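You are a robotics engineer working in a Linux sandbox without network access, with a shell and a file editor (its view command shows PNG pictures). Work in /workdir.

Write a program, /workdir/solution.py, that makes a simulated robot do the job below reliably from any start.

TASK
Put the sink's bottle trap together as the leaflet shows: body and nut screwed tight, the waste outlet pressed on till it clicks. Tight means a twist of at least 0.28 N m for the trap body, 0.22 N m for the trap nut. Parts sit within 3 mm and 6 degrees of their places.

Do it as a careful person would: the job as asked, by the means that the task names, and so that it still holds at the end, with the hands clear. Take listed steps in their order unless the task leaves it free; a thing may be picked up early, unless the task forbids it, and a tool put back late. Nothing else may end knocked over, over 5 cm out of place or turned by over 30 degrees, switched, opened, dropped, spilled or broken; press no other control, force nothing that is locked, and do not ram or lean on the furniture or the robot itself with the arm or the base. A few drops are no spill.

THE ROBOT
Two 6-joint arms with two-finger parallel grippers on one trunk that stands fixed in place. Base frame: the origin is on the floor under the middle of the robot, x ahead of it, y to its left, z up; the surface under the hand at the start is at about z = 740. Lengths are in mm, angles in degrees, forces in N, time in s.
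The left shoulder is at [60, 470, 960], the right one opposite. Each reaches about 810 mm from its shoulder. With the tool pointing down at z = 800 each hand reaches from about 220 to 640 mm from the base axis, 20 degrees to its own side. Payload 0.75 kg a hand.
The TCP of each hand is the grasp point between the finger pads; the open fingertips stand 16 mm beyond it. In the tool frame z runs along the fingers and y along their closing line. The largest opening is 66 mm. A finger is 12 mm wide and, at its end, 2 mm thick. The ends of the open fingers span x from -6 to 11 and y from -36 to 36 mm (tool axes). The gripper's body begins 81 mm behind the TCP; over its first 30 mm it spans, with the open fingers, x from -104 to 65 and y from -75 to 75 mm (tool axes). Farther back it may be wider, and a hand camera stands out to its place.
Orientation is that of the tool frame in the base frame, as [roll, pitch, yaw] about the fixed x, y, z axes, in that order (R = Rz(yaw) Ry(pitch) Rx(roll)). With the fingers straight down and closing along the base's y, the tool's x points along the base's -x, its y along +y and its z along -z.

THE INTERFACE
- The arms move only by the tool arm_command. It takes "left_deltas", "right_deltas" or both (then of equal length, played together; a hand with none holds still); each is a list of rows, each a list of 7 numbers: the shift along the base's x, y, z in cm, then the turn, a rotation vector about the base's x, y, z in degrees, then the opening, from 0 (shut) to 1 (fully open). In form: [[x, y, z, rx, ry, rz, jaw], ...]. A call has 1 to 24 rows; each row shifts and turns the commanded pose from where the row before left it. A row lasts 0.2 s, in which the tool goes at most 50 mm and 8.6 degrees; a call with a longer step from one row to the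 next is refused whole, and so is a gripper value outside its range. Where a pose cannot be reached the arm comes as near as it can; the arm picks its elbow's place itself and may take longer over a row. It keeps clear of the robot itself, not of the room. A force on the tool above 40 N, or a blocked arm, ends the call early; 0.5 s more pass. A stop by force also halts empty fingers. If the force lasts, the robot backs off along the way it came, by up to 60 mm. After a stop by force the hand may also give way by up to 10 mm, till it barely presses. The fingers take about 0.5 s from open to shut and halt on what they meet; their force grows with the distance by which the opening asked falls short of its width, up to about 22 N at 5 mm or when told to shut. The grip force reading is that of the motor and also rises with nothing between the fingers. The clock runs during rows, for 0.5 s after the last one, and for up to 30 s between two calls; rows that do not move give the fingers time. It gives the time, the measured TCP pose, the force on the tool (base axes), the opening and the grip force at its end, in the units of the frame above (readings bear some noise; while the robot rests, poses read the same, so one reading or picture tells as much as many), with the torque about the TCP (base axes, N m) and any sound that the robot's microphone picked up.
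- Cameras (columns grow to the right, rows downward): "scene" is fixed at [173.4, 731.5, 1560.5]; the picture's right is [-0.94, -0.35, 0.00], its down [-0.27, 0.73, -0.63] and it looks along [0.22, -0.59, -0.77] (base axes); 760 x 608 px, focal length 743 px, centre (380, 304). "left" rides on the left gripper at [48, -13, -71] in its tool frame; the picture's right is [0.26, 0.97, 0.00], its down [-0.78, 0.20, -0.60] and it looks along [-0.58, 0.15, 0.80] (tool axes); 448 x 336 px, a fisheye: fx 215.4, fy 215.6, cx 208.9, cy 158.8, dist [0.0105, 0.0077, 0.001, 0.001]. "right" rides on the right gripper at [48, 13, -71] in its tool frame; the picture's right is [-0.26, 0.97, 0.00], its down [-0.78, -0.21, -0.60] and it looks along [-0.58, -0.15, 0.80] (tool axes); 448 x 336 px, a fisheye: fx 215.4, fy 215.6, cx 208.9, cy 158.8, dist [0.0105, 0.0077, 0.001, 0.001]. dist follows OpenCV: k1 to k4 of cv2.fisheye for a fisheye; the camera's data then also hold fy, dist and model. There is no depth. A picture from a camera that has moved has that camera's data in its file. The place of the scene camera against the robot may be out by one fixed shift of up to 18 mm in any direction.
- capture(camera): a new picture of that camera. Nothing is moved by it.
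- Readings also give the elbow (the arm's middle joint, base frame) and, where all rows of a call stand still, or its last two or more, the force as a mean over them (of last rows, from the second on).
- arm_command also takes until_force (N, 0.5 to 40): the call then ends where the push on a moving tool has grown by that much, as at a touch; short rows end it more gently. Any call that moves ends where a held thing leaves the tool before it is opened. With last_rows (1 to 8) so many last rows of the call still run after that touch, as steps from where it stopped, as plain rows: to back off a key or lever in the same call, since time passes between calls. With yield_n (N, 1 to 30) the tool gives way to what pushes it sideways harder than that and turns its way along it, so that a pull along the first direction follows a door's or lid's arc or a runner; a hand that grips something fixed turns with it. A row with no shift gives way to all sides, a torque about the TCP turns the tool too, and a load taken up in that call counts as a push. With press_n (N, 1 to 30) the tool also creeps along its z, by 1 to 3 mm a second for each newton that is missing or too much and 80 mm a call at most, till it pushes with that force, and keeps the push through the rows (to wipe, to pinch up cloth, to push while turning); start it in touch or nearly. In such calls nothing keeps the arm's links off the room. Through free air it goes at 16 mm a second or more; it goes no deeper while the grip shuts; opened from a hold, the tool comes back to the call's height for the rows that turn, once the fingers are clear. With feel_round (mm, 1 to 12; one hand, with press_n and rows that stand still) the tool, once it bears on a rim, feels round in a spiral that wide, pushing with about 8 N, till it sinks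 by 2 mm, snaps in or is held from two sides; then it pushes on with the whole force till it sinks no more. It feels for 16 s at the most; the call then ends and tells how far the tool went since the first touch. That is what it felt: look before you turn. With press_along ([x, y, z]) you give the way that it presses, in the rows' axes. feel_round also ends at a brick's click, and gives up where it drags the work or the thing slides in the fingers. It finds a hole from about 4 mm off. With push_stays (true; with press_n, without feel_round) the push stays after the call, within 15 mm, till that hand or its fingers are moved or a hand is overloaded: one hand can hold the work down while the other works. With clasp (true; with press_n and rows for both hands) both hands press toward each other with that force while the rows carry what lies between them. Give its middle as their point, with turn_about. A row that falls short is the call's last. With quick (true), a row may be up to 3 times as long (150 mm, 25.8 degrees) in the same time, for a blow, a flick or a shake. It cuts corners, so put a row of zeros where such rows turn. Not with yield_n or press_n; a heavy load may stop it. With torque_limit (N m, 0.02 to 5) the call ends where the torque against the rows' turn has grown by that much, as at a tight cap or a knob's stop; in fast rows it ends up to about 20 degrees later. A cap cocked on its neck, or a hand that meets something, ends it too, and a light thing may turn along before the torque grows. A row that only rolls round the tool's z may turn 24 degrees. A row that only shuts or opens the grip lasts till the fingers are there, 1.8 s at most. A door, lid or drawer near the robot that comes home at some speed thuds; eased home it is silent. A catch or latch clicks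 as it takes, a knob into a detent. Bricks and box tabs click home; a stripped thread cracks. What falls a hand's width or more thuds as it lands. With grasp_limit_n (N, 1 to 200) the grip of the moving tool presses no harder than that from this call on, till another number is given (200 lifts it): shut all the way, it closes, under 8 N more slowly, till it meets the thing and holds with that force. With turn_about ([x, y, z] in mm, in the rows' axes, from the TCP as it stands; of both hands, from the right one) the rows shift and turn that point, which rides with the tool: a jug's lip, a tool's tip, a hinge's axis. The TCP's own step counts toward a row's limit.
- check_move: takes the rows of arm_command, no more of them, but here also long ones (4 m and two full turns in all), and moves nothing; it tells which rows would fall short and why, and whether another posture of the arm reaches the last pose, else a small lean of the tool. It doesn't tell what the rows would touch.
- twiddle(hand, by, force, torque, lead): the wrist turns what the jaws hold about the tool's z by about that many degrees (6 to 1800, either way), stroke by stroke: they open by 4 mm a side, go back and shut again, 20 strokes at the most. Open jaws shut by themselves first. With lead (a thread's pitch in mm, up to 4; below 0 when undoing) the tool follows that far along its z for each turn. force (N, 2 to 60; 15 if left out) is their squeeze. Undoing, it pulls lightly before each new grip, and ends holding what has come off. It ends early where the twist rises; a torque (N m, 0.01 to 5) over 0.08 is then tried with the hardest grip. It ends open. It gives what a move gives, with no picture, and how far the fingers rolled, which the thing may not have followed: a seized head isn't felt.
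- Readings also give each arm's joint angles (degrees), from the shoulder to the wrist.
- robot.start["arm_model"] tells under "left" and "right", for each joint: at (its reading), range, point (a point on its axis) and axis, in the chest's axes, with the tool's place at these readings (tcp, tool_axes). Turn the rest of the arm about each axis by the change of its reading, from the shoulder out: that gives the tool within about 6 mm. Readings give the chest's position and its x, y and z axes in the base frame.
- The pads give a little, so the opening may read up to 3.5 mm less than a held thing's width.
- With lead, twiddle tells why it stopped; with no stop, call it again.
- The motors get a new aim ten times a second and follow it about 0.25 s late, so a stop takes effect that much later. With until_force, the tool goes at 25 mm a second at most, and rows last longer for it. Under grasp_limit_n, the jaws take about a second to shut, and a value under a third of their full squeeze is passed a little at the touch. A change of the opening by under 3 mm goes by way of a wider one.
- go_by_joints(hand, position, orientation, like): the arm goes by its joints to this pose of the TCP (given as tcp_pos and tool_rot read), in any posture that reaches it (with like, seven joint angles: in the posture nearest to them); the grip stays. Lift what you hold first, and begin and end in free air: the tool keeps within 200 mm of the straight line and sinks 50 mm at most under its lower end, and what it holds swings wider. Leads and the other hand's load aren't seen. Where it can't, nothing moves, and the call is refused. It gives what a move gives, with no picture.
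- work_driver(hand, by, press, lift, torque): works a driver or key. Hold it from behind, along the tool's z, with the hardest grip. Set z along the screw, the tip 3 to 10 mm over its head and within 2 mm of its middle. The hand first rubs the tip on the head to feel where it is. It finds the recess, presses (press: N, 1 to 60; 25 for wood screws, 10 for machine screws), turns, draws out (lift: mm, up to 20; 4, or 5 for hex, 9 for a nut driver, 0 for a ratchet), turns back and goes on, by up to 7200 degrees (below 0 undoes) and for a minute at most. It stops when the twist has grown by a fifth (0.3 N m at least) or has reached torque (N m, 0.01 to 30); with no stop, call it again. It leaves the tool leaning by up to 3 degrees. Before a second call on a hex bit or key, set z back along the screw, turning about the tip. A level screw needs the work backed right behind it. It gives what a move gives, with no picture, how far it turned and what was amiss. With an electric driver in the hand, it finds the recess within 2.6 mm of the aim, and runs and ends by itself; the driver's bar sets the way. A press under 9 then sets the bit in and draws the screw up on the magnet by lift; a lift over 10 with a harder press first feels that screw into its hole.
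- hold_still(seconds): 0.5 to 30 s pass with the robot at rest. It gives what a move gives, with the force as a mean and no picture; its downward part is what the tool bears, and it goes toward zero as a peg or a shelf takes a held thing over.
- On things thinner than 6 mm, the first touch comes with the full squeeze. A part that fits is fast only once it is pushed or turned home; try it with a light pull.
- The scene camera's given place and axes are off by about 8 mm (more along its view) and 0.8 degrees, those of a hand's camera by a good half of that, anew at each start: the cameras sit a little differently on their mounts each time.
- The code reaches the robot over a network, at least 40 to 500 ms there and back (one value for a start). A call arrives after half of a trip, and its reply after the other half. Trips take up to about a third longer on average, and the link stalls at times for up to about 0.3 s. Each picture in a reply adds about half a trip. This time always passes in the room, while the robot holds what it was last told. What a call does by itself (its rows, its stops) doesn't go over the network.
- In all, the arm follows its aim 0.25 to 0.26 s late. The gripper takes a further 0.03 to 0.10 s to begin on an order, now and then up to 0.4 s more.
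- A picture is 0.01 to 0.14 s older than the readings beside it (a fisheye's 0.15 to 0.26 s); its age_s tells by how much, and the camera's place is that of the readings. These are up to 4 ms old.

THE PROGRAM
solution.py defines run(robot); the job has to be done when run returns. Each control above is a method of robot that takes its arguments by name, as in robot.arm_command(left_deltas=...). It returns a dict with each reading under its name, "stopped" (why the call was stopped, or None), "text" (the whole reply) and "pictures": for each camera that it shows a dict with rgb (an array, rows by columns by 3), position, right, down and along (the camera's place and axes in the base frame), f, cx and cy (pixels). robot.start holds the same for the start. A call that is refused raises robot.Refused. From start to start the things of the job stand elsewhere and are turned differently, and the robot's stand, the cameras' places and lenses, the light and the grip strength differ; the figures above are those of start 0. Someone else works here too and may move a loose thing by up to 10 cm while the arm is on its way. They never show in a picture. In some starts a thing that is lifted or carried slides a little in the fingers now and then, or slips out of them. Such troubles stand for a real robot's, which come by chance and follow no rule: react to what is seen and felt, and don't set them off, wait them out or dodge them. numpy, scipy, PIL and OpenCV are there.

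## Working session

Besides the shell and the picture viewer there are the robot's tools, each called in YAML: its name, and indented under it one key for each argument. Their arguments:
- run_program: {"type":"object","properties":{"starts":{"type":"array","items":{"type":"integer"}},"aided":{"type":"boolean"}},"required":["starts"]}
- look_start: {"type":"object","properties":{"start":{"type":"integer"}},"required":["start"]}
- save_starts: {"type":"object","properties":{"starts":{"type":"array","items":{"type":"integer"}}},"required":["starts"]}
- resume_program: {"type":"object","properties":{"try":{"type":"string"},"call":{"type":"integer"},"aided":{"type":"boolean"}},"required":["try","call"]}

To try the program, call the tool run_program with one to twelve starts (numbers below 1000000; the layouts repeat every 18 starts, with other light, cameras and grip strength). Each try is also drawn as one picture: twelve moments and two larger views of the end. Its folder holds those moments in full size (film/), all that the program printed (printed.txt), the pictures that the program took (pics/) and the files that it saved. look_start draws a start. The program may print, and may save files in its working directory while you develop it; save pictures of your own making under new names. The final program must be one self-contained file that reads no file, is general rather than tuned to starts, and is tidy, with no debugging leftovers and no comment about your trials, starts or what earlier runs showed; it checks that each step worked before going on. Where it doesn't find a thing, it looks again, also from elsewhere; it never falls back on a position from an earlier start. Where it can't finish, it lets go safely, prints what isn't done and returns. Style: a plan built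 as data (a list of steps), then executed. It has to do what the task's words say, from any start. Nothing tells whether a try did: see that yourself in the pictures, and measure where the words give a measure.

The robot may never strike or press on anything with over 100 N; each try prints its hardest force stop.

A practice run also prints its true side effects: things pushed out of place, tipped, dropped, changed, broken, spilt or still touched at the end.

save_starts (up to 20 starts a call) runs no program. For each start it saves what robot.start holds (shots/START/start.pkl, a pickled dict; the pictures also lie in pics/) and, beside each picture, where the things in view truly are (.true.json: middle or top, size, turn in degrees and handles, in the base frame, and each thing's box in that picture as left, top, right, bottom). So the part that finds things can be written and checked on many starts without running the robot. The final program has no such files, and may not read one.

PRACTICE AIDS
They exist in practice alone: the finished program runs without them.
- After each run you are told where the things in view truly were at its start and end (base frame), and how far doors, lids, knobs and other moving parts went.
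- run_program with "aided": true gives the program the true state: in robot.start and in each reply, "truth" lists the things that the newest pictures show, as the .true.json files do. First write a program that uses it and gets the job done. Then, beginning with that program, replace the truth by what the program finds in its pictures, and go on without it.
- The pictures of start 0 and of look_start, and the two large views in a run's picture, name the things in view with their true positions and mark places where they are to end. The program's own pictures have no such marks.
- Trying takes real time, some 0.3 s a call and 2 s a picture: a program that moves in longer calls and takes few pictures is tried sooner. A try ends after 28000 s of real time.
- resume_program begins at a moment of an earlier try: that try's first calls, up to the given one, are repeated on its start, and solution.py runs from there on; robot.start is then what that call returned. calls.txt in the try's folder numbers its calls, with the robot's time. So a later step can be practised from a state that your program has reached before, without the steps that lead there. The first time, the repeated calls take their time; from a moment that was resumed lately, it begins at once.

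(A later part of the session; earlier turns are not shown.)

```bash
cd /workdir && cat src/00_head.py src/10_geometry.py src/20_arm.py
```

```text
"""Assembles the sink's bottle trap with two arms, guided by the hand cameras.

Lengths are in mm and angles in degrees; poses are 4 x 4 matrices in the base frame.
"""
from collections import namedtuple
from contextlib import suppress
from copy import copy
from itertools import islice, product

import cv2
import numpy as np
from scipy.spatial.transform import Rotation


class Failed(Exception):
    """A step did not work out."""
# ---------------------------------------------------------------- geometry

UP = np.array([0.0, 0.0, 1.0])
norm = np.linalg.norm
inv = np.linalg.inv


def unit(v):
    return v / np.maximum(norm(v, axis=-1, keepdims=True), 1e-9)


def turn(x=0.0, y=0.0, z=0.0):
    """The pose that turns by a rotation vector."""
    pose = np.eye(4)
    pose[:3, :3] = cv2.Rodrigues(np.radians([float(x), y, z]))[0]
    return pose


def shift(x=0.0, y=0.0, z=0.0):
    pose = np.eye(4)
    pose[:3, 3] = x, y, z
    return pose


def turn_of(pose):
    return Rotation.from_matrix(pose[:3, :3]).as_rotvec(degrees=True)


def apply(pose, points):
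    return np.asarray(points, float) @ pose[:3, :3].T + pose[:3, 3]


def on_axis(pose, height):
    return pose[:3, 3] + height * pose[:3, 2]


def nudged(pose, change, pivot):
    """The pose turned by change[:3] about a point, then shifted by change[3:]."""
    move = turn(*change[:3])
    move[:3, 3] = pivot - move[:3, :3] @ pivot + change[3:]
    return move @ pose


def swing(a, b):
    """The smallest rotation vector that takes direction a to direction b."""
    axis = np.cross(a, b)
    return unit(axis) * np.degrees(np.arctan2(norm(axis), a @ b))


def lean_of(pose):
    return np.degrees(np.arccos(np.clip(pose[2, 2], -1, 1)))


def bearing(v):
    return np.degrees(np.arctan2(v[1], v[0]))


def wrap(angle):
    return (angle + 180.0) % 360.0 - 180.0


def tool_pose(point, heading, tilt=0.0):
    """Fingers down, their closing line level and across the heading, tips tilted toward it."""
    return shift(*point) @ turn(z=heading) @ turn(y=180.0 - tilt)


def best_of(options):
    """The choice with the highest score among (score, choice) pairs."""
    return max(options, key=lambda option: option[0])[1]


def solve(residuals, x, spread, scale, rounds=2):
    """Robust least squares for x, which is expected within spread of zero.

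    residuals(x) gives errors and their weights. Returns x and its information matrix.
    """
    for _ in range(rounds):
        r, weight = residuals(x)
        slopes = np.stack([(residuals(x + 0.01 * e)[0] - r) / 0.01 for e in np.eye(len(x))], 1)
        weight = weight / (1 + (r / scale) ** 2)
        info = slopes.T @ (slopes * weight[:, None]) + np.diag(spread ** -2.0)
        x = x - np.linalg.solve(info, slopes.T @ (r * weight) + x / spread ** 2)
    return x, info
# ---------------------------------------------------------------- the arms

UPPER_ARM = np.array([59.55, 0.0, 300.0])
FOREARM, HAND, WRIST_REACH = 300.0, 199.75, 596.0
JOINT_LOW = np.array([-170, -95, 24, -80, -100, -170])
JOINT_HIGH = np.array([170, 66, 170, 80, 122, 170])
JOINT_PLAY = np.array([0.22, 0.78, 0.42, 0.14, 0.2, 0.32])
JOINT_SAG = np.array([0.0, -0.7, -0.35, 0.0, -0.1, 0.0])
LEAST_WRIST_BEND = 3.8
MAX_OPENING = 66.0
TIPS, ON_AXIS = np.array([2.5, 0.0, 16.0]), np.array([0.6, 0.0, 16.0])


def past_straight_wrist(last, aim):
    """The joint aims that lead from the last to the next without a halt where the wrist is straight."""
    def bent(q, pitch):
        return np.r_[q[:4], pitch, q[5]]

    least = np.copysign(LEAST_WRIST_BEND, aim[4])
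    leap = [bent(last, -least), bent(last, least)] if last[4] * least < 0 else []
    return leap + [bent(aim, least) if abs(aim[4]) < LEAST_WRIST_BEND else aim]


class Arm:
    """One arm, steered in joint space so that the play of each joint can be taken up."""

    def __init__(self, rig, side):
        self.rig, self.side = rig, side
        start = rig.robot.start
        model = start["arm_model"][side]
        self.shoulder = np.add(model["point"][1], start["chest position"])
        self.sense = np.sign(model["axis"][0][2])
        self.offset = np.zeros(6)
        self.sag = JOINT_SAG.copy()
        self.opening = MAX_OPENING
        self.mount = None
        self.load = self.grip = self.span = self.origin = None
        self.adrift = True
        self.read(start)
        self.aim = self.joints + self.sag

    def read(self, reply):
        side = self.side
        self.reading = shift(*reply[side + "_tcp_pos"])
        self.reading[:3, :3] = Rotation.from_euler("xyz", reply[side + "_tool_rot"], degrees=True).as_matrix()
        angles = np.delete(reply[side + "_joint angles"], 2)
        self.joints = angles + 0.7 * np.clip(self.inverse(self.reading) - angles, -0.15, 0.15)
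        self.width = reply[side + "_gripper_width"]
        self.force = np.array(reply.get(side + "_mean force", reply[side + "_force"]))
        self.moment = np.array(reply[side + "_moment"])

    def links(self, q):
        """The frames of the upper arm, the forearm and the tool."""
        s = self.sense
        upper = shift(*self.shoulder) @ turn(z=s * q[0]) @ turn(y=q[1])
        fore = upper @ shift(*UPPER_ARM) @ turn(y=q[2]) @ turn(z=s * q[3])
        return upper, fore, fore @ shift(z=FOREARM) @ turn(y=q[4]) @ turn(z=s * q[5]) @ shift(z=HAND)

    def forward(self, q):
        return self.links(q)[2]

    def inverse(self, pose):
        wrist = on_axis(pose, -HAND) - self.shoulder
        d, a, b = norm(wrist), norm(UPPER_ARM), FOREARM
        lean = np.degrees(np.arccos(wrist[2] / d) - np.arccos(np.clip((d * d + a * a - b * b) / (2 * d * a), -1, 1)))
        bend = np.degrees(np.arccos(np.clip((d * d - a * a - b * b) / (2 * a * b), -1, 1)))
        crook = np.degrees(np.arctan2(UPPER_ARM[0], UPPER_ARM[2]))
        rest = (turn(z=bearing(wrist)) @ turn(y=lean + bend)).T @ pose
        roll = wrap(2 * bearing(rest[:, 2])) / 2
        rest = turn(z=-roll) @ rest
        pitch, spin = bearing((rest[2, 2], rest[0, 2])), bearing((rest[1, 1], rest[1, 0]))
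        s = self.sense
        return np.array([s * bearing(wrist), lean - crook, bend + crook, s * roll, pitch, s * spin])

    def jacobian(self, q, point):
        """Turn (rows 0-2) and shift (rows 3-5) of a point on the tool for a degree of each joint."""
        upper, fore, tool = self.links(q)
        s, wrist = self.sense, on_axis(fore, FOREARM)
        axes = np.array([s * UP, upper[:3, 1], upper[:3, 1], s * fore[:3, 2], fore[:3, 1], s * tool[:3, 2]])
        through = np.array([self.shoulder, self.shoulder, fore[:3, 3], wrist, wrist, wrist])
        return np.vstack([axes.T, np.radians(np.cross(axes, point - through)).T])

    @property
    def pose(self):
        """Where the tool is, with the calibrated joint offsets."""
        return self.forward(self.joints + self.offset)

    def joints_for(self, pose):
        return self.inverse(pose) - self.offset

    def slack(self, pose):
        """How many degrees the joints keep from their ends at this pose."""
        q = self.joints_for(pose)
        return min((q - JOINT_LOW).min(), (JOINT_HIGH - q).min())

    def heading_to(self, point):
        return bearing(point[:2] - self.shoulder[:2])

    def reach_to(self, points):
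        return norm(points[..., :2] - self.shoulder[:2], axis=-1)

    def within_reach(self, pose):
        """The pose, drawn toward the shoulder as far as the arm's length demands."""
        wrist = on_axis(pose, -HAND) - self.shoulder
        excess = norm(wrist[:2]) - np.sqrt(WRIST_REACH ** 2 - wrist[2] ** 2)
        return shift(*-unit(wrist[:2]) * max(excess, 0)) @ pose

    def swung_up(self, pose, point, gap):
        """The pose from which the shoulder alone lowers a point of the tool by this gap."""
        q = self.inverse(pose)
        q[1] += gap / self.jacobian(q, apply(pose, point))[5, 1]
        return self.forward(q)

    def play(self, q):
        return JOINT_PLAY * [1, np.clip(self.reach_to(self.forward(q)[:3, 3]) / 490, 0.5, 1.2), 1, 1, 1, 1]

    def rows(self, aims):
        poses = [self.forward(q) for q in (self.aim, *aims)]
        return [[*((b[:3, 3] - a[:3, 3]) / 10).tolist(), *turn_of(b @ inv(a)).tolist(),
                 float(self.opening / MAX_OPENING)] for a, b in zip(poses, poses[1:])]

    def allows(self, poses):
        """Whether the robot would let the tool go through these poses."""
        corners = [self.aim] + [self.joints_for(pose) + self.sag for pose in poses]
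        aims = [q for a, b in zip(corners, corners[1:]) for q in np.linspace(a, b, 24 // len(poses) + 1)[1:]]
        try:
            reply = self.rig.robot.check_move(**{self.side + "_deltas": self.rows(aims)})
        except self.rig.robot.Refused:
            return False
        return "every row is in reach" in reply["text"]

    def restate_aim(self):
        """Gives the robot the aim as a whole pose; rows are only steps, and a stop changes what they start from."""
        pose = self.forward(self.aim)
        angles = Rotation.from_matrix(pose[:3, :3]).as_euler("xyz", degrees=True)
        with suppress(self.rig.robot.Refused):
            self.read(self.rig.robot.go_by_joints(hand=self.side, position=pose[:3, 3].tolist(),
                                                  orientation=angles.tolist(), like=np.insert(self.aim, 2, 0).tolist()))
            self.adrift, self.sag = False, JOINT_SAG.copy()

    def send(self, aims):
        """Commands these joint aims, one row each."""
        rows = self.rows(aims)
        #D q0, a0 = self.joints, self.aim
        for first in range(0, len(rows), 24):
            reply = self.rig.command(self, rows[first:first + 24])
            self.aim = np.array(aims[:first + 24][-1])
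            if reply["stopped"] or "out of reach" in reply["text"]:
                self.aim, self.adrift = self.joints + (0 if reply["stopped"] else self.sag), True
                raise Failed(f"the {self.side} arm stopped short: {reply['stopped'] or 'out of reach'}")
        #D moves(self, q0, aims, a0)

    def follow(self, path, learn=True):
        """Leads the joints along a path; each aim runs ahead of its joint by that joint's play."""
        start = before = self.joints
        lead, aims = self.aim - before, [self.aim]
        way = np.zeros(6)
        for q in path:
            moving = np.abs(q - before) > 0.12
            way = np.where(moving, np.sign(q - before), way)
            before = np.where(moving, q, before)
            lead = np.where(moving, self.sag + way * self.play(q), lead)
            for aim in past_straight_wrist(aims[-1], q + lead):
                a, b = self.forward(aims[-1]), self.forward(aim)
                count = int(max(norm(b[:3, 3] - a[:3, 3]) / 45, norm(turn_of(b @ inv(a))) / 8)) + 1
                aims.extend(np.linspace(aims[-1], aim, count + 1)[1:])
        self.send(aims[1:] + aims[-1:])
        if learn:
            seen = self.aim - self.joints - way * self.play(self.joints)
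            self.sag += 0.4 * (seen - self.sag) * (np.abs(self.joints - start) > 1.0)

    def line(self, goal, step=30.0, learn=True):
        """Moves the tool straight to a pose, by about step mm a row."""
        now = self.pose
        change = np.r_[turn_of(goal @ inv(now)), goal[:3, 3] - now[:3, 3]]
        count = int(max(norm(change[3:]) / step, norm(change[:3]) / 6.5)) + 1
        self.follow([self.joints_for(nudged(now, change * (k + 1) / count, now[:3, 3])) for k in range(count)], learn)

    def settle(self, goal, point=TIPS, within=0.8, gap=None):
        """Creeps to a pose till a point of the tool is within so many mm of its place.

        With a gap, the shoulder rests and the aim is a pose about that much higher, from which it can sink there.
        """
        for _ in range(8):
            at = apply(self.pose, point)
            slopes = self.jacobian(self.joints + self.offset, at)
            miss = np.r_[turn_of(goal @ inv(self.pose)), apply(goal, point) - at]
            if gap:
                arc = np.r_[slopes[:5, 1] / slopes[5, 1], 0]
                slopes, miss = slopes - np.outer(arc, slopes[5]), miss - arc * miss[5]
                slopes[:, 1], miss[5] = 0, np.clip(miss[5] + gap, -2, 4)
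            weight = 1 / np.array([1.6, 1.6, 5, within, within, 3 if gap else within])
            miss *= weight
            if max(norm(miss[:3]), norm(miss[3:5]), abs(miss[5])) <= 1:
                break
            change = self.fewest_joints(weight[:, None] * slopes, miss)
            way, play = np.sign(change), self.play(self.joints)
            lead = np.clip(way * (self.aim - self.joints - self.sag), play - 0.12, play + 0.7)
            aim = np.where(way != 0, self.joints + self.sag + way * lead + 0.8 * change, self.aim)
            self.send(np.linspace(self.aim, aim, 4)[1:])
        #D say('    settle', _, miss / weight)

    @staticmethod
    def fewest_joints(slopes, miss):
        """A joint change that removes the miss and leaves alone the joints that hardly help."""
        options = []
        for choice in range(1, 64):
            used = (choice >> np.arange(6)) & 1
            part = slopes * used
            change = np.linalg.solve(part.T @ part + 0.1 * np.eye(6), part.T @ miss) * used
            options.append((-norm(part @ change - miss) ** 2 - 0.1 * norm(change) ** 2 - 0.12 * used.sum(), change))
        return best_of(options)

    def sink(self, depth):
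        """Lowers the tool by the shoulder alone, which leaves the other joints where they are."""
        slope = self.jacobian(self.joints, self.pose[:3, 3])[5, 1]
        first, last = self.aim.copy(), self.aim.copy()
        first[1] = max(first[1], self.joints[1] + self.sag[1] + self.play(self.joints)[1] - 0.1)
        last[1] = first[1] - max(depth, 0) / slope
        self.send([(self.aim + first) / 2, *np.linspace(first, last, int(max(depth, 0) / 1.5) + 2)])

    def press(self, force):
        """Bears down from the shoulder with this force; the other joints keep their angles."""
        held, height = self.joints, self.pose[2, 3]
        for _ in range(10):
            missing = force - self.force[2]
            #D say('    press', self.force, apply(self.pose, TIPS), 'lag', self.aim - self.joints)
            if missing < 1.5 or self.pose[2, 3] < height - 7:
                break
            aim = self.aim + 0.7 * (held - self.joints) * (0, 0, 1, 0, 1, 0)
            aim[1] += min(0.1 * missing, 0.6)
            self.send([(self.aim + aim) / 2, aim, aim, aim])

    def ease(self):
        """Stops pushing and twisting."""
        aim = self.joints + self.sag
        self.send([(self.aim + aim) / 2, aim, aim])

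    def roll(self, by):
        """Turns the wrist alone; a positive angle is clockwise from above."""
        aim = self.aim + self.sense * by * np.eye(6)[5]
        self.send([*np.linspace(self.aim, aim, int(abs(by) / 20) + 2)[1:], aim, aim])

    def set_jaws(self, opening):
        self.opening = min(opening, MAX_OPENING)
        self.send([self.aim] * 2)
```

```bash
cd /workdir && cat src/50_rig.py src/60_handling.py src/90_plan.py src/32_parts.py
```

```text
# ---------------------------------------------------------------- the robot

# Boxes round the gripper in the tool frame: rail, fisheye camera, its stalk, camera housing, its bracket, wrist.
HAND_BOXES = [((-18, -75, -111), (20, 75, -70)), ((40, -26, -95), (68, 26, -63)), ((20, -20, -111), (50, 20, -81)),
              ((-110, -23, -145), (-55, 23, -92)), ((-55, -20, -140), (-18, 20, -105)),
              ((-32, -35, -230), (32, 35, -111))]
FINGER_BOXES = [((-6, 0, 2), (11, 8, 16)), ((-12, 1, -14), (15, 15, 2)), ((-19, 3, -34), (19, 22, -14)),
                ((-27, 5, -70), (27, 26, -34))]


def corners_of(box, count=2):
    return np.array(np.meshgrid(*np.linspace(*box, count).T)).reshape(3, -1).T


HAND_POINTS = np.vstack([corners_of(box, 3) for box in HAND_BOXES])


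def clearance(tool, opening, obstacles, load=None):
    """The gap that the hand, with a load (points in the tool frame), leaves to these points and to the table."""
    boxes = [on_finger(box, opening, sign) for box in FINGER_BOXES for sign in (1, -1)] + HAND_BOXES
    if load is not None:
        boxes.append((load.min(0), load.max(0)))
    low, high = np.sort(boxes, 1).transpose(1, 0, 2)
    near = apply(inv(tool), obstacles[norm(obstacles - on_axis(tool, -70), axis=1) < 210])[:, None]
    gaps = norm(np.maximum(0, np.maximum(low - near, near - high)), axis=2)
    return min(gaps.min(initial=60), apply(tool, HAND_POINTS)[:, 2].min() - TABLE - TRAY_FLOOR)


class Rig:
    """The robot with its two arms and their cameras."""

    def __init__(self, robot):
        self.robot = robot
        self.arms = [Arm(self, "left"), Arm(self, "right")]
        self.clicked = False
        for arm in self.arms:
            arm.mount, _ = find_mount(View(robot.start["pictures"][arm.side]), arm.reading, arm.width)

    def other(self, arm):
        return self.arms[arm is self.arms[0]]

    def command(self, arm, rows):
        try:
            reply = self.robot.arm_command(**{arm.side + "_deltas": rows})
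        except self.robot.Refused as refusal:
            raise Failed(f"the {arm.side} arm refused a move: {refusal}")
        for each in self.arms:
            each.read(reply)
        self.clicked |= any(sound in str(reply.get("heard")) for sound in ("click", "snap"))
        return reply

    def look(self, arm):
        view = View(self.robot.capture(camera=arm.side)["pictures"][arm.side])
        view.arm, view.joints, view.pose = arm, arm.joints, arm.pose @ arm.mount
        whole = view.clear.copy()
        for hand in self.arms:
            for piece in FINGER_PIECES:
                for sign in (1, -1):
                    view.hide(apply(hand.pose, on_finger(piece, hand.width, sign)), 2 if hand is arm else 5)
        view.judge_colours(whole > view.clear)
        for box in HAND_BOXES:
            view.hide(apply(self.other(arm).pose, corners_of(box)), 5)
        #D keep(self, view)
        return view
# ---------------------------------------------------------------- looking, picking up and carrying

# Tool poses (x, y, z, heading, tilt) from which the left hand's camera covers its share of the table.
LOOKOUTS = [(430, 440, 960, -100, -20), (490, 420, 960, -70, -20), (380, 150, 940, -90, 5), (350, 110, 950, -50, 10),
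            (310, 50, 960, 90, -25), (410, 100, 950, 100, -25), (450, 260, 960, 30, -15), (340, 230, 950, -20, -20)]
MIRROR_Y = 80
TILTS = (0, 8, 16, 24, 31)
LEAST_GAP, GOOD_GAP = 7.0, 25.0
ON_PAD = np.array([2.5, 0.0, 11.0])
# height: where on the part's axis it is held; pad: the point of the tool that goes there; width: the part's there.
Grasp = namedtuple("Grasp", "arm height pad width tilt heading")


def standing_grasp(arm, name, tilt, heading):
    height = PARTS[name].grip + (6 * np.sin(np.radians(tilt)) if name == "washer" else 0)
    return Grasp(arm, height, ON_AXIS if name in ("body", "nut") else TIPS, PARTS[name].width, tilt, heading)


def holding_pose(grasp, pose):
    """The tool pose that holds a part with this pose."""
    return tool_pose(on_axis(pose, grasp.height), grasp.heading, grasp.tilt) @ shift(*-grasp.pad)


def opening_for(width):
    return np.clip(width + 18, 45, MAX_OPENING)


def cheapest_first(options):
    """The possible choices among (cost, choice) pairs."""
    return [choice for cost, choice in sorted(options, key=lambda option: option[0]) if cost < np.inf]


def upright(pose, height=0.0):
    """The pose stood upright about the point at this height on its axis."""
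    return nudged(pose, np.r_[swing(pose[:3, 2], UP), 0, 0, 0], on_axis(pose, height))


class Handler:
    """Finds parts and moves them about without touching anything else."""

    def __init__(self, robot):
        self.rig = Rig(robot)
        self.bench = None
        self.least_gap = LEAST_GAP

    def nearest_arm(self, point):
        return min(self.rig.arms, key=lambda arm: arm.reach_to(point))

    def obstacles(self, arm, but=None):
        other_hand = apply(self.rig.other(arm).pose, HAND_POINTS)
        return np.vstack([self.bench.obstacles(but), other_hand]) if self.bench else other_hand

    def travel(self, arm, goal):
        """Moves through free air to a pose, no higher than the things on the table demand."""
        obstacles = self.obstacles(arm, arm.load)
        load = Thing(arm.load.solids, arm.grip).skin() if arm.load else None
        lowest = TIPS[None] if load is None else load

        def gap(tool):
            return min(clearance(tool, arm.width if arm.load else arm.opening, obstacles, load),
                       apply(tool, lowest)[:, 2].min() - TABLE)

        ends = [(pose, gap(pose)) for pose in (arm.pose, goal)]
        options, least = [], min(arm.pose[2, 3], goal[2, 3])
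        if self.bench and norm((goal - arm.pose)[:2, 3]) > 60:
            least = max(least, self.bench.skyline(arm.load) + 15 + goal[2, 3] - apply(goal, lowest)[:, 2].min())
        for level in least + np.arange(0, 300, 20):
            up, down = ([arm.joints_for(arm.within_reach(shift(z=z) @ pose))
                         for z in np.arange(level - pose[2, 3], 3, -60)] for pose, _ in ends)
            corners = np.clip([arm.joints, *up[::-1], *down, arm.joints_for(goal)], JOINT_LOW - 3, JOINT_HIGH + 3)
            path = [q for a, b in zip(corners, corners[1:])
                    for q in np.linspace(a, b, int(np.abs((b - a) / (3, 3, 4, 7, 5, 7)).max()) + 2)[1:]]
            spare = min(gap(tool) - min(GOOD_GAP, *(g - 4 + 0.25 * norm((tool - pose)[:3, 3]) for pose, g in ends))
                        for tool in (arm.forward(q + arm.offset) for q in path))
            options.append((spare, path))
            if spare >= 0 or level > 1060:
                break
        #D say('  travel', arm.side, goal[:3, 3], 'level %.0f' % level, 'spare %.0f' % max(o[0] for o in options), 'ends %.0f %.0f' % (ends[0][1], ends[1][1]))
        if max(spare for spare, _ in options) < -17:
            raise Failed(f"the {arm.side} hand has no free way")
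        arm.follow(best_of(options))

    def park(self, arm):
        rest = tool_pose((300, 380 * np.sign(arm.shoulder[1]), 1000), 0, -15)
        if norm((arm.pose - rest)[:3, 3]) > 25:
            self.travel(arm, rest)
        if arm.adrift:
            arm.restate_aim()

    def look_round(self, arm):
        """Pictures of this arm's share of the table."""
        self.park(self.rig.other(arm))
        arm.opening, views = MAX_OPENING, []
        for x, y, z, heading, tilt in LOOKOUTS:
            side = np.sign(arm.shoulder[1])
            pose = tool_pose((x, MIRROR_Y + side * (y - MIRROR_Y), z), side * heading, tilt)
            while clearance(pose, MAX_OPENING, self.obstacles(arm)) < GOOD_GAP and pose[2, 3] < 1060:
                pose = arm.within_reach(shift(z=20) @ pose)
            self.travel(arm, pose)
            views.append(self.rig.look(arm))
        self.park(arm)
        return views + [self.rig.look(arm)]

    def look_at(self, point):
        """Pictures of one place, from three sides."""
        arm = self.nearest_arm(point)
        self.park(self.rig.other(arm))
        arm.opening, views = MAX_OPENING, []
        for turned in (-50, 0, 50):
            for height in (120, 170, 270):
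                pose = arm.within_reach(tool_pose(point, arm.heading_to(point) + turned) @ shift(70, 0, -height))
                if clearance(pose, MAX_OPENING, self.obstacles(arm)) >= GOOD_GAP and arm.inverse(pose)[4] > 15:
                    if arm.slack(pose) > 0 and arm.allows([pose]):
                        self.travel(arm, pose)
                        views.append(self.rig.look(arm))
                    break
        return views

    def survey(self):
        """Calibrates the arms on what their cameras show, and maps the table."""
        views = [view for arm in self.rig.arms for view in self.look_round(arm)]
        seen = plain_sightings(views)
        if any(sum(view.arm is arm for view, _, _ in seen) < 4 for arm in self.rig.arms):
            raise Failed("too few parts are in view")
        calibrate(self.rig.arms, views, seen)
        #D say('offsets', [(a.offset, sum(v.arm is a for v, _, _ in seen)) for a in self.rig.arms])
        self.bench = Bench(views)
        self.bench.find_standing(views)
        for name in SEARCH_ORDER:
            if name not in self.bench.parts and not self.find_part(name, views):
                raise Failed(f"the {name} can't be seen")

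    def find_part(self, name, views):
        """Looks closely at the places where these pictures may show a part; tells whether it is at one of them."""
        bench, tried = self.bench, []
        standing = bench.standing_places(views, name)[:3]
        for place in ([foot for sure, foot in standing if sure > 0.6] + bench.strange_places(views)
                      + [foot for sure, foot in standing if sure > 0.42]):
            if all(norm(place - other) > 20 for other in tried):
                tried.append(place)
                close = self.look_at(place)
                sure, pose = recognise(close, name, bench.floor_at(place), bench.things()) if close else (0, None)
                if sure > 0.55:
                    bench.parts[name] = Thing(solids_of(name), pose)
                    bench.lost.pop(name, None)
                    return True
        return False

    def find_again(self, name):
        """Looks for a lost part, first round its last place, then all over the table."""
        near = self.look_at(self.bench.lost[name])
        if not (near and self.find_part(name, near)
                or self.find_part(name, [view for arm in self.rig.arms for view in self.look_round(arm)])):
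            raise Failed(f"the {name} can't be seen")

    def check_places(self, views, point, radius):
        """Makes sure that the loose parts round a point still stand where they were seen."""
        for name, thing in list(self.bench.parts.items()):
            foot = np.r_[thing.pose[:2, 3], TABLE]
            #D if norm(foot - point) < radius: say('  place', name, np.round([100 * sighting(view, name, foot)[0] for view in views]), err(name, foot))
            if norm(foot - point) < radius and all(sighting(view, name, foot)[0] < 0.55 for view in views):
                self.bench.lose(name, foot)
                self.find_again(name)

    def sight_part(self, arm, name, reach, depth):
        """Corrects a loose part's pose from a close picture; tells whether the part was there."""
        view, known = self.rig.look(arm), self.bench.parts[name]
        thing, height = Thing(known.solids, known.pose), PARTS[name].ring[2]
        share = locate(view, thing, height, reach, depth, self.bench.things(known)) * has_colour(view, name, thing)
        #D say('  sight', name, 'moved', on_axis(thing.pose, height) - on_axis(known.pose, height), err(name, thing.pose), 'q %.2f %d' % (share, agreement(view, thing)[1])); pic(name, view, [thing])
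        if share > (0.42 if PARTS[name].ring[3] == STEEL else 0.5):
            known.pose = thing.pose
        else:
            self.bench.lose(name, known.pose[:3, 3])
        return name in self.bench.parts

    def effort(self, arm, low, rise, width, obstacles):
        """The cost of bringing the open hand down to a pose, straight for the last rise; inf if it can't be done."""
        high, opening = shift(z=rise) @ low, opening_for(width)
        q, raised = arm.joints_for(low), arm.joints_for(high)
        if min(arm.slack(low), arm.slack(high)) <= 0 or min(abs(q[4]), np.sign(q[4]) * raised[4]) < 13:
            return np.inf
        between = np.array([(-2, -opening / 2, 0), (8, opening / 2, 16)])
        gap = min(clearance(arm.within_reach(shift(z=z) @ low), opening, obstacles, between) for z in range(0, 160, 25))
        if gap < self.least_gap:
            return np.inf
        return abs(q[5]) / 70 + max(0, GOOD_GAP - gap) ** 2 / 60 + max(0, 42 - raised[2]) / 12 + (q[4] < 0)

    def goal_headings(self, name, goal, rise, tilts):
        """For each arm and tilt that can lower the part onto a goal by rise: (cost, heading) of the best way."""
        obstacles = self.bench.obstacles(self.bench.parts[name])
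        obstacles, found = obstacles[norm(obstacles[:, :2] - goal[:2], axis=1) > 35], {}
        for arm, tilt in product(self.rig.arms, tilts):
            ways = [standing_grasp(arm, name, tilt, arm.heading_to(goal) + turned) for turned in range(-60, 61, 20)]
            found[arm, tilt] = min((self.effort(arm, holding_pose(way, shift(*goal)), rise, way.width, obstacles),
                                    way.heading) for way in ways)
        return {key: best for key, best in found.items() if best[0] < np.inf}

    def grasps(self, name, foot, goals):
        """(grasp, heading at the goal) of the ways, best first, to take a part from this foot to one of these goals."""
        bench, options = self.bench, []
        obstacles, clear = bench.obstacles(bench.parts[name]), SHAPES[name][0].height - PARTS[name].grip + 25
        for (arm, tilt), (cost, goal_heading) in goals.items():
            headings = arm.heading_to(foot) + np.arange(-160, 161, 16)
            if name == "seal" and foot[2] > bench.floor_at(foot)[2] + 6:
                sticks = bench.tray_headings[int(bench.tray[cell_of(foot)]) - 1]
                headings = headings[np.abs(wrap(2 * (headings - sticks))) < 50]
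            if name == "body":
                headings = headings[np.abs(wrap(headings - bearing(bench.parts[name].pose[:, 0]))) < 115]
            for grasp in (standing_grasp(arm, name, tilt, heading) for heading in headings):
                take = self.effort(arm, holding_pose(grasp, shift(*foot)), clear, grasp.width, obstacles)
                options.append((take + cost + tilt / 10, (grasp, goal_heading)))
        #D say('  grasps', np.round(sorted(o[0] for o in options)[:1], 1))
        return cheapest_first(options)

    def allowed(self, grasp, pose):
        """Whether the robot would let a hand down to this grasp, with some room to spare toward its body."""
        arm, low = grasp.arm, holding_pose(grasp, pose)
        self.park(self.rig.other(arm))
        return arm.allows([arm.within_reach(shift(z=150) @ low), shift(z=40) @ low, low, shift(x=-6) @ low])

    def pick(self, name, grasp):
        """Picks a part up; tells whether it still was where the grasp was planned."""
        arm, thing = grasp.arm, self.bench.parts[name]
        clear = thing.skin()[:, 2].max() - apply(holding_pose(grasp, thing.pose), TIPS)[2]

        def above(gap):
            return shift(z=gap) @ holding_pose(grasp, thing.pose)

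        #D say('  grasp', name, arm.side, 'tilt %d heading %.0f' % grasp[-2:], tr(name))
        self.park(self.rig.other(arm))
        arm.opening = MAX_OPENING
        self.travel(arm, above(clear + 25))
        if not self.sight_part(arm, name, 16, 6):
            return False
        arm.opening = opening_for(grasp.width)
        arm.line(above(clear + 8), 8)
        arm.settle(above(clear + 8), within=1.5)
        if not self.sight_part(arm, name, 4, 2):
            return False
        arm.line(above(1), 5)
        arm.settle(above(0))
        arm.set_jaws(0)
        #D say('  shut', name, arm.width, 'miss', (arm.pose - above(0))[:3, 3], 'F', arm.force)
        arm.load, arm.grip, arm.span, arm.origin = thing, inv(arm.pose) @ thing.pose, grasp.width, thing.pose
        arm.grip[1, 3] -= on_axis(arm.grip, grasp.height)[1]
        self.check_hold(arm, name)
        arm.line(above(15), 5)
        self.check_hold(arm, name)
        return True

    @staticmethod
    def check_hold(arm, name):
        if abs(arm.width - arm.span) > 3.5:
            raise Failed(f"the {name} is not in the fingers")

    def fetch(self, name, goal, rise, tilts=TILTS):
        """Gets a part into a hand that can lower it onto the goal by rise; gives that arm and its heading there."""
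        for _ in range(8):
            if name in self.bench.lost:
                self.find_again(name)
            pose = self.bench.parts[name].pose
            if lean_of(pose) > 20:
                self.move_part(name, self.ways_to_stand_up(name))
                continue
            goals = self.goal_headings(name, goal, rise, tilts)
            way = next((way for way in self.grasps(name, pose[:3, 3], goals)[:15] if self.allowed(way[0], pose)), None)
            if not way:
                self.move_part(name, self.stopovers(name, goals))
            elif self.pick(name, way[0]):
                self.least_gap = LEAST_GAP
                return way[0].arm, way[1]
        raise Failed(f"the {name} could not be picked up")

    def move_part(self, name, ways):
        """Moves a part on the table in the first of these ways, (grasp, its new pose), that the robot allows."""
        pose, stack = self.bench.parts[name].pose, self.bench.stack
        for grasp, goal in islice(ways, 25):
            if self.allowed(grasp, pose):
                #D say('  move', name, 'to', goal[:3, 3], 'lean %.0f to %.0f' % (lean_of(pose), lean_of(goal)))
                if self.pick(name, grasp):
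                    self.set_down(grasp.arm, name, goal)
                return
        if stack and norm((pose - stack.pose)[:2, 3]) < 170:
            stack.in_the_way = True
        self.least_gap /= 2
        raise Failed(f"no hand can get at the {name}")

    def handy_spots(self, name):
        """Free spots for a part, those that both hands reach best first."""
        spots = self.bench.free_spots(name)
        reach = np.max([arm.reach_to(spots) for arm in self.rig.arms], 0)
        return spots[np.argsort(reach + 500 * (spots[:, 0] < 290))][:400:8]

    def stopovers(self, name, goals):
        """The ways to move a standing part to a spot from which it can be taken to one of these goals."""
        pose = upright(self.bench.parts[name].pose)
        for spot in self.handy_spots(name):
            ways = self.grasps(name, pose[:3, 3], self.goal_headings(name, spot, 20, TILTS))
            if ways and self.grasps(name, spot, goals):
                for grasp, heading in ways[:15]:
                    yield grasp, nudged(pose, np.r_[0, 0, heading - grasp.heading, spot - pose[:3, 3]], pose[:3, 3])

    def ways_to_stand_up(self, name):
        """The ways to turn a fallen part a quarter toward upright, then those to lay it where that is easier."""
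        thing, (height, width) = self.bench.parts[name], PARTS[name].waist
        obstacles, spots, lean = self.bench.obstacles(thing), self.handy_spots(name), lean_of(thing.pose)
        by = lean if lean < 100 else 90
        turned = range(0, 360, 30) if lean > 160 else (0,)
        quarter = [(*pair, by) for pair in product(turned, (-45, -35, -20))]
        quarter += [(angle + 180, tilt, -by) for angle, tilt in product(turned, (45, 55))]
        for moves in (quarter, product((0, 180), (-30, -15, 0, 15, 30), (0,))):
            takes = []
            for (angle, tilt, change), arm in product(moves, self.rig.arms):
                grasp = Grasp(arm, height, ON_PAD, width, tilt, bearing(thing.pose[:, 2]) + angle)
                takes.append((self.effort(arm, holding_pose(grasp, thing.pose), 60, width, obstacles), (grasp, angle, change)))
            for grasp, angle, change in cheapest_first(takes):
                arm, grip, puts = grasp.arm, inv(holding_pose(grasp, thing.pose)) @ thing.pose, []
                for spot, heading in product(spots, (-60, -30, 0, 30, 60) if change else (angle - 30, angle + 30)):
                    laid = Thing(thing.solids, tool_pose(spot, arm.heading_to(spot) + heading, grasp.tilt + change) @ grip)
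                    laid.lay(spot)
                    cost = self.effort(arm, laid.pose @ inv(grip), 40, width, obstacles)
                    puts.append((cost + arm.reach_to(spot) / (300 if change == lean else 40), laid.pose))
                for goal in cheapest_first(puts)[:1]:
                    yield grasp, goal

    def sight_load(self, view):
        """Corrects how the held part sits in the fingers, in which it may have slid or tipped."""
        arm = view.arm
        thing, tips, others = arm.load, arm.pose @ shift(*TIPS), self.bench.things(arm.load)
        found = []
        for angles, slide, step in (((0,), 8, 0.5), (range(-40, 41, 5), 20, 1)):
            shifts = grid((6, step), (1, step), (slide, 2 * step)) @ tips[:3, :3].T
            options = []
            for angle in angles:
                thing.pose = tips @ turn(y=angle) @ shift(*-TIPS) @ arm.grip
                score = search(view, thing, shifts, others) - 0.004 * norm(shifts, axis=1)
                options.append((score.max(), shift(*shifts[score.argmax()]) @ thing.pose))
            thing.pose = best_of(options)
            fit([view], [thing], [(thing, tips, [1, 3, 3, 1.5, 0.6, 1.5])], others)
            found.append((agreement(view, thing, others)[0] - 0.1 * len(found), thing.pose))
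            if found[0][0] > 0.67:
                break
        thing.pose = best_of(found)
        #D d = inv(arm.pose) @ thing.pose @ inv(arm.grip); say('  load', 'change', turn_of(d), apply(d, TIPS) - TIPS, 'q %.2f %d' % agreement(view, thing, others), 'w', arm.width)
        arm.grip = inv(arm.pose) @ thing.pose
        view.around = [Thing(thing.solids, thing.pose)]

    @staticmethod
    def carrying_pose(arm, foot, heading, axis=UP):
        """The tool pose that stands the load at this foot along an axis."""
        to_tool = inv(arm.grip)
        return shift(*foot) @ turn(*swing(UP, axis)) @ turn(z=heading + 90 - bearing(to_tool[:, 1])) @ to_tool

    @staticmethod
    def touch_down(arm, depth):
        """Sinks by about this depth, till the load rests on something."""
        arm.sink(depth + 1)
        for _ in range(6):
            if arm.force[2] > 4.5:
                break
            arm.sink(2.5)

    def let_go(self, arm, opening, rise):
        arm.ease()
        if arm.load:
            arm.load.pose = arm.pose @ arm.grip
        arm.load = None
        arm.set_jaws(opening)
        self.rise(arm, rise)

    @staticmethod
    def rise(arm, height, step=10):
        if height > 0:
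            arm.line(arm.within_reach(shift(z=height) @ arm.pose), step)

    def set_down(self, arm, name, pose):
        """Puts the held part on the table with this pose."""
        thing = arm.load
        self.travel(arm, arm.within_reach(shift(z=25) @ pose @ inv(arm.grip)))
        self.sight_load(self.rig.look(arm))
        arm.line(arm.swung_up(pose @ inv(arm.grip), arm.grip[:3, 3], 7), 5)
        self.touch_down(arm, 5)
        self.let_go(arm, arm.width + 18, 0)
        thing.pose = shift(*(thing.pose - pose)[:3, 3]) @ pose
        self.rise(arm, thing.skin()[:, 2].max() + 20 - apply(arm.pose, TIPS)[2])
        arm.set_jaws(MAX_OPENING)
        self.sight_part(arm, name, 8, 4)
# ---------------------------------------------------------------- the plan

# Heights are those of the part's foot over the cup's: where it meets the rim, rests at first and sits in the end.
Step = namedtuple("Step", "title action details")
PLAN = [
    Step("find the parts", Fitter.survey, {}),
    Step("stand the cup ready", Fitter.stand_cup, {}),
    Step("lay the seal on the cup", Fitter.insert, dict(name="seal", rim=66, seat=52)),
    Step("screw the body on", Fitter.screw_on, dict(name="body", rim=66, rest=64.5, seat=56, tilts=(0,))),
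    Step("tighten the body", Fitter.tighten, dict(name="body", height=50, twist=0.28)),
    Step("put the pipe in", Fitter.insert, dict(name="pipe", rim=140, seat=96)),
    Step("slide the washer down the pipe", Fitter.insert, dict(name="washer", rim=196, seat=140)),
    Step("screw the nut on", Fitter.screw_on, dict(name="nut", rim=175, rest=136.5, seat=129, tilts=TILTS)),
    Step("tighten the nut", Fitter.tighten, dict(name="nut", height=9, twist=0.22)),
    Step("press the outlet on", Fitter.press_on, dict(name="outlet", rim=196, rest=184, seat=180)),
    Step("put the sieve in", Fitter.insert, dict(name="sieve", rim=222, seat=200)),
]
ATTEMPTS = 6


def clear_hands(fitter):
    for _ in range(ATTEMPTS):
        try:
            return fitter.clear_hands()
        except Failed as trouble:
            print(f"While clearing the hands: {trouble}.")
            #D say('TROUBLE clearing', trouble)


def carry_out(fitter, step):
    """Tries a step till it has worked, with the hands cleared in between; tells whether it has."""
    for _ in range(ATTEMPTS):
        try:
            fitter.get_ready()
            step.action(fitter, **step.details)
            return True
        except Failed as trouble:
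            print(f"While trying to {step.title}: {trouble}.")
            #D say('TROUBLE', trouble); save(fitter, 'c%d' % S['calls'])
            clear_hands(fitter)
    return False


def run(robot):
    fitter = Fitter(robot)
    for number, step in enumerate(PLAN):
        if not carry_out(fitter, step):
            print("Not done:", "; ".join(step.title for step in PLAN[number:]) + ".")
            return
    clear_hands(fitter)
    print("The bottle trap is put together.")
# grip: height of the fingertips on the part; width: its width there; waist: the same two for turning it over;
# ahead: how far beyond the stack it is held for the camera to see past it;
# ring: inner and outer radius, height and stuff of the ring by which it is spotted;
# falls: lean and spin of each way in which it can lie.
Part = namedtuple("Part", "grip width waist ahead ring falls")
ON_SIDE_OR_HEAD = [(90, 0), (180, 0)]
PARTS = {
    "cup": Part(38, 57, (38, 57), 0, (21.8, 24.3, 65.8, WHITE), ON_SIDE_OR_HEAD),
    "seal": Part(-1.5, 57.5, None, -20, (25.6, 29.2, 2, BLACK), []),
    "body": Part(72, 38.7, (76, 38.7), 42, (16.4, 19.9, 83.8, WHITE), [(93, 78), (93, -78), (180, 0)]),
    "pipe": Part(72, 30.8, (62, 30.8), 20, (13.6, 15.8, 99.5, WHITE), ON_SIDE_OR_HEAD),
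    "washer": Part(2, 38.3, None, 10, (16.4, 19.8, 5, RED), []),
    "nut": Part(9, 47.5, (13, 47.5), 22, (16.6, 24.3, 23.4, WHITE), ON_SIDE_OR_HEAD),
    "outlet": Part(31, 58, (39, 58.5), 25, (24.9, 29.5, 42, STEEL), [(77, 0), (180, 0)]),
    "sieve": Part(25, 12.6, (12, 43), 12, (19.8, 21.8, 16, STEEL), [(88, 0), (127, 0)]),
}
```

```bash
cd /workdir && cat src/40_vision.py; cat dev/sol_full.py dev/build.py dev/sum.sh
```

```text
# ---------------------------------------------------------------- pictures

# Straight edges of a finger: two ends (y from the pad), the way out of the finger, sample count.
FINGER_EDGES = [
    ((-1.24, 0.03, 15.19), (-23.43, 6.12, -46.85), (-1, 0, 0), 30),
    ((-1.10, -0.03, 15.50), (5.73, 0.04, 15.89), (0, -1, 0.3), 8),
    ((8.50, 1.95, 16.38), (14.31, 14.09, -12.23), (1, 0, 0), 24),
    ((5.87, 2.79, -16.94), (9.98, 6.45, -42.21), (-1, 0, 0), 12),
    ((10.42, 6.47, -43.59), (19.18, 7.41, -52.94), (0, 0, -1), 8),
    ((-0.92, 7.21, -56.17), (15.72, 7.78, -56.00), (0, 0, 1), 8),
    ((-18.25, 7.62, -59.65), (-18.25, 7.62, -65.49), (-1, 0, 0), 4),
]
# Corners of the convex pieces of a finger.
FINGER_PIECES = [
    [(-1.2, 0, 15.6), (7.5, 0, 16), (8.5, 2, 16.4), (-1.2, 2, 15.6),
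     (-26.5, 7, -56), (-20, 25, -56), (21, 26, -44), (19, 6.5, -44)],
    [(x, y, z) for x, z in ((19, -42), (26.5, -49), (27, -57), (19, -62)) for y in (7, 25)],
    [(x, y, z) for x in (-18.3, 21) for y in (7.6, 25) for z in (-50, -68)],
]
WOOD, BLUE, REDNESS = 0.11, -0.07, 0.07
Edges = namedtuple("Edges", "points pixels normals steps weights")


def on_finger(points, width, sign):
    return (np.asarray(points, float) + (0, width / 2, 0)) * (1, sign, 1)


def sample(image, pixels, mode=cv2.INTER_LINEAR):
    pixels = pixels.astype(np.float32)
    return cv2.remap(image, pixels[..., 0], pixels[..., 1], mode, borderMode=cv2.BORDER_CONSTANT)


class View:
    """A hand camera's picture with the camera's pose."""

    def __init__(self, picture):
        self.focal = np.array([picture["f"], picture["fy"]])
        self.centre = np.array([picture["cx"], picture["cy"]])
        self.lens = np.r_[np.asarray(picture["dist"])[::-1], 1.0]
        axes = np.array([picture["right"], picture["down"], picture["along"]]).T
        self.pose = shift(*picture["position"]) @ turn(*turn_of(axes))
        self.arm = self.joints = self.warmth = self.redness = None
        self.around = []
        smooth = cv2.GaussianBlur(picture["rgb"].astype(np.float32), (0, 0), 0.6)
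        self.image = np.dstack([smooth, smooth.min(2)])
        rows, columns = smooth.shape[:2]
        v, u = np.mgrid[:rows, :columns]
        inside = (u > 1) & (v > 1) & (u < columns - 2) & (v < rows - 2)
        self.clear = (inside & (np.hypot(u - self.centre[0], v - self.centre[1]) < 1.12 * self.focal[0])).astype(np.uint8)

    def project(self, points):
        """Pixels of points given in the camera's frame."""
        off = np.maximum(np.hypot(points[..., 0], points[..., 1]), 1e-9)
        angle = np.arctan2(off, points[..., 2])
        return self.centre + self.focal * points[..., :2] * (angle * np.polyval(self.lens, angle ** 2) / off)[..., None]

    def pixels(self, points):
        return self.project(apply(inv(self.pose), points))

    def shows(self, pixels):
        return sample(self.clear, pixels, cv2.INTER_NEAREST) > 0

    def hide(self, corners, margin=2):
        """Marks what a convex body covers as unusable."""
        share = np.linspace(0, 1, 7)[:, None, None, None]
        points = apply(inv(self.pose), (corners[:, None] * share + corners[None] * (1 - share)).reshape(-1, 3))
        points = points[unit(points)[:, 2] > 0.2]
        if len(points) > 2:
            hull = cv2.convexHull(np.round(self.project(points)).astype(np.int32))
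            cv2.fillConvexPoly(self.clear, hull, 0)
            cv2.polylines(self.clear, [hull], True, 0, 2 * margin)

    def judge_colours(self, grey):
        """Brightens shadows, and measures warmth and redness with the pixels marked in grey taken as neutral."""
        rgb = self.image[..., :3] + 1
        light, share = (cv2.GaussianBlur(a * self.clear, (0, 0), 35) for a in (rgb.mean(2), np.float32(1)))
        self.image *= np.clip(110 * (share + 0.01) / (light + 1.1), 1, 2.5)[..., None]
        rgb = rgb / np.median(rgb[grey] / rgb[grey].mean(1, keepdims=True), 0)
        self.warmth, self.redness = (rgb @ np.float32(mix) / (rgb.sum(2) + 30) for mix in ((1, 0, -1), (1, -2, 1)))

    def normals(self, points, tangents, outward):
        """Pixels of edge points (camera's frame) and the picture's directions across the edge."""
        pixels = self.project(points)
        along = unit(self.project(points + 0.1 * tangents) - pixels)
        across = np.stack([-along[:, 1], along[:, 0]], 1)
        return pixels, across * np.sign((across * (self.project(points + 0.1 * outward) - pixels)).sum(1))[:, None]

    def edges(self, thing, others=(), gap=2.5):
        """The edges of a thing that this view should show, about gap pixels apart."""
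        to_camera = inv(self.pose)
        own = thing.placed(to_camera)
        lines = []
        for solid, pose in own:
            spacing = gap * norm(on_axis(pose, solid.middle)) / self.focal[0]
            points, tangents, weights = solid.lines(inv(pose)[:3, 3], spacing)
            lines.append(np.c_[apply(pose, points), tangents @ pose[:3, :3].T, weights])
        lines = np.vstack(lines)
        lines = lines[self.shows(self.project(lines[None, :, :3]))[0]]
        points, tangents, weights = lines[:, :3], lines[:, 3:6], lines[:, 6]
        side, distance = unit(np.cross(points, tangents)), norm(points, axis=1)
        beside = [points + side * s for s in (-0.03, 0.03, -0.005 * distance[:, None], 0.005 * distance[:, None])]
        scene = own + [pair for other in (*others, *self.around) if other is not thing
                       for pair in other.placed(to_camera)]
        depth, stuff = (a.reshape(4, -1) for a in first_hit(scene, unit(np.vstack(beside))))
        weights = np.where(stuff[0] != stuff[1], 1.0, 0.5 * weights)
        keep = ((depth[:2].max(0) > distance - 0.7) & (stuff[:2] == stuff[2:]).all(0) & stuff[:2].any(0)
                & (weights > FAINT))
        pixels, normals = self.normals(points[keep], tangents[keep], side[keep])
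        steps = COLOUR_STEPS[stuff[0], stuff[1]]
        against_room = unit(points) @ self.pose[2, :3] > -0.65
        steps[against_room & (stuff[:2].max(0) == WHITE)] = 0
        return Edges(apply(inv(thing.pose) @ self.pose, points[keep]), pixels, normals, steps[keep], weights[keep])

    def contrast(self, pixels, normals, steps, span, mode=cv2.INTER_LINEAR):
        """The colour step across edges: signed where its kind is known, else its size."""
        step = sample(self.image, pixels + span * normals, mode) - sample(self.image, pixels - span * normals, mode)
        size = np.sqrt((step[..., :3] ** 2).mean(-1))
        return np.where(steps.any(-1), (step * steps).sum(-1), 0.8 * size) * self.shows(pixels)

    def match(self, edges, reach):
        """For each edge point, how far along its normal the picture's edge lies, and how sure that is."""
        offsets = np.arange(-2.2 * reach - 0.8, 2.2 * reach + 0.81, 0.4)
        normals = edges.normals[:, None]
        spots = edges.pixels[:, None] + normals * offsets[:, None]
        step = np.maximum(self.contrast(spots, normals, edges.steps[:, None], 0.8, cv2.INTER_CUBIC), 0)
        inner, usable = step[:, 1:-1], self.shows(spots)
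        peak = (inner >= step[:, :-2]) & (inner > step[:, 2:]) & usable[:, :-2] & usable[:, 2:]
        sure = peak * inner / (inner + 12)
        best = (sure * np.exp(-0.5 * (offsets[1:-1] / reach) ** 2)).argmax(1)
        row = np.arange(len(best))
        a, b, c = step[row, best], step[row, best + 1], step[row, best + 2]
        between = np.clip(0.5 * (a - c) / np.minimum(a - 2 * b + c, -1e-6), -0.5, 0.5)
        return offsets[best + 1] + 0.4 * between, sure[row, best]


def grid(*spans):
    """All points of a box; each span is (half size, spacing)."""
    axes = [np.arange(-(half // step), half // step + 1) * float(step) for half, step in spans]
    return np.stack(np.meshgrid(*axes, indexing="ij"), -1).reshape(-1, len(spans))


def find_mount(view, tool, width):
    """The camera's pose in the tool frame, from the outline of the open fingers; and how well it fits."""
    lines = np.vstack([np.c_[on_finger(np.linspace(a, b, count), width, sign),
                             np.tile(np.r_[np.subtract(b, a), out] * (1, sign, 1, 1, sign, 1), (count, 1))]
                       for sign in (1, -1) for a, b, out, count in FINGER_EDGES])
    points, tangents, outward = lines[:, :3], unit(lines[:, 3:6]), lines[:, 6:]
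    given = inv(tool) @ view.pose

    def mount(x):
        return nudged(given, x, given[:3, 3])

    def edges(x):
        axes = mount(x)[:3, :3]
        pixels, normals = view.normals(apply(inv(mount(x)), points), tangents @ axes, outward @ axes)
        return Edges(points, pixels, normals, np.tile(COLOUR_STEPS[BLACK, AIR], (len(points), 1)), None)

    first = edges(np.zeros(6))
    shifts = grid((14, 1), (14, 1), (14, 2))
    spots = view.project(apply(inv(given), points[None, ::2] - shifts[:, None]))
    score = np.clip(view.contrast(spots, first.normals[::2], first.steps[::2], 3.0), -15, 40).sum(1)
    x = np.r_[0, 0, 0, shifts[score.argmax()]]
    for reach in (3, 2, 1.5, 1):
        now = edges(x)
        offset, sure = view.match(now, reach)
        seen = now.pixels + now.normals * offset[:, None]
        x, _ = solve(lambda x: (((view.project(apply(inv(mount(x)), points)) - seen) * now.normals).sum(1),
                                4 * sure ** 2), x, np.repeat([0.4, 5.0], 3), 0.3 * reach)
    return mount(x), np.mean((np.abs(offset) < 0.8) & (sure > 0.3))


class Thing:
    """A part, or several that sit together, as one rigid shape with a pose."""

    def __init__(self, solids, pose):
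        self.solids = solids
        self.pose = pose

    def placed(self, frame):
        return [(solid, frame @ self.pose @ place) for solid, place in self.solids]

    def skin(self):
        return np.vstack([apply(pose, solid.skin) for solid, pose in self.placed(np.eye(4))])

    def lay(self, floor):
        """Lays it, turned as it is, on the floor with its middle over this point."""
        middle = on_axis(self.pose, self.solids[0][0].middle)
        self.pose = shift(*floor - np.r_[middle[:2], self.skin()[:, 2].min()]) @ self.pose


def solids_of(name, place=np.eye(4)):
    return [(solid, place @ solid.place) for solid in SHAPES[name]]


def search(view, thing, shifts, others=(), span=1.5):
    """How well the thing's edges meet the picture's for each of these shifts (0 to 1)."""
    edges = view.edges(thing, others, 3.0)
    if len(edges.points) < 12:
        return np.zeros(len(shifts))
    points, _, normals, steps, weights = (a[::len(a) // 120 + 1] for a in edges)
    spots = view.pixels(apply(thing.pose, points)[None] + shifts[:, None])
    step = view.contrast(spots, normals, steps, span)
    return np.maximum(step / (np.abs(step) + 20), -0.2) @ weights / weights.sum()


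def agreement(view, thing, others=()):
    """The share of the thing's expected edges that the picture bears out, and their number."""
    edges = view.edges(thing, others)
    if len(edges.points) < 12:
        return 0.0, 0.0
    offset, sure = view.match(edges, 2.0)
    found = np.exp(-0.5 * offset ** 2) * np.clip(sure / 0.45, 0, 1) ** 2
    return np.average(found, weights=edges.weights), edges.weights.sum()


def fit(views, things, free, others=(), reaches=(3, 2, 1.4, 1)):
    """Adjusts poses till the things' edges lie on those in the pictures.

    free lists (thing or view, frame, spread): the turn and shift, in that frame, that each may be off by.
    Returns the covariance of these changes.
    """
    first = [inv(frame) @ item.pose for item, frame, _ in free]
    spread = np.concatenate([s for _, _, s in free]).astype(float)
    x, info = np.zeros(len(spread)), np.diag(spread ** -2.0)

    def place(x):
        for (item, frame, _), pose, change in zip(free, first, x.reshape(-1, 6)):
            item.pose = frame @ shift(*change[3:]) @ turn(*change[:3]) @ pose

    def residuals(x):
        place(x)
        return np.concatenate([((view.project(apply(inv(view.pose) @ thing.pose, edges.points)) - seen)
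                                * edges.normals).sum(1) for view, thing, edges, seen in matches]), weights

    for reach in reaches:
        matches, weights = [], np.zeros(0)
        for view in views:
            for thing in things:
                edges = view.edges(thing, [*things, *others])
                if len(edges.points):
                    offset, sure = view.match(edges, reach)
                    matches.append((view, thing, edges, edges.pixels + edges.normals * offset[:, None]))
                    weights = np.r_[weights, edges.weights * sure ** 2]
        if matches:
            x, info = solve(residuals, x, spread, 0.5 * reach)
            place(x)
    return inv(info)


def locate(view, thing, height, reach, depth, others=()):
    """Moves the thing to where the picture bears it out best, by up to reach sideways and depth in height.

    It may lean a little about the point at this height. Gives the share of its edges that are borne out.
    """
    first, shifts, options = thing.pose, grid((reach, 1), (reach, 1), (0, 1)), []
    for rise in grid((depth, 2))[:, 0]:
        thing.pose = shift(z=rise) @ first
        thing.pose = shift(*shifts[search(view, thing, shifts, others).argmax()]) @ thing.pose
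        pivot = shift(*on_axis(thing.pose, height))
        fit([view], [thing], [(thing, pivot, [0.8, 0.8, 6, 5, 5, 0.3])], others, (2, 1.4, 1))
        share = agreement(view, thing, others)[0]
        options.append((share - 0.07 * (rise / max(depth, 6)) ** 2, (share, thing.pose)))
    share, thing.pose = best_of(options)
    return share
import sys; sys.path.insert(0,'/workdir/dev')
from main import *
def run(robot): main(robot)
import glob, os, re
os.makedirs('/workdir/build',exist_ok=True)
text='\n\n'.join(open(f).read() for f in sorted(glob.glob('/workdir/src/[0-9]*.py')))
open('/workdir/build/sol.py','w').write(re.sub(r'(?m)^(\s*)#D ',r'\1',text))
open('/workdir/build/final.py','w').write(re.sub(r'(?m)^ *#D .*\n','',text))
for d in /workdir/runs/$1_start*; do echo "## ${d##*start}" $(grep -h "TROUBLE\|END\|GAVE\|CRASH\|AGAIN" $d/dbg.txt | sed 's/TROUBLE//; s/AGAIN.*/AGAIN/; s/the [a-z]* arm stopped short: //; s/stopped in row.*hand): //; s/; the commanded.*//; s/  */ /g' | head -14); done | cut -c1-600
```

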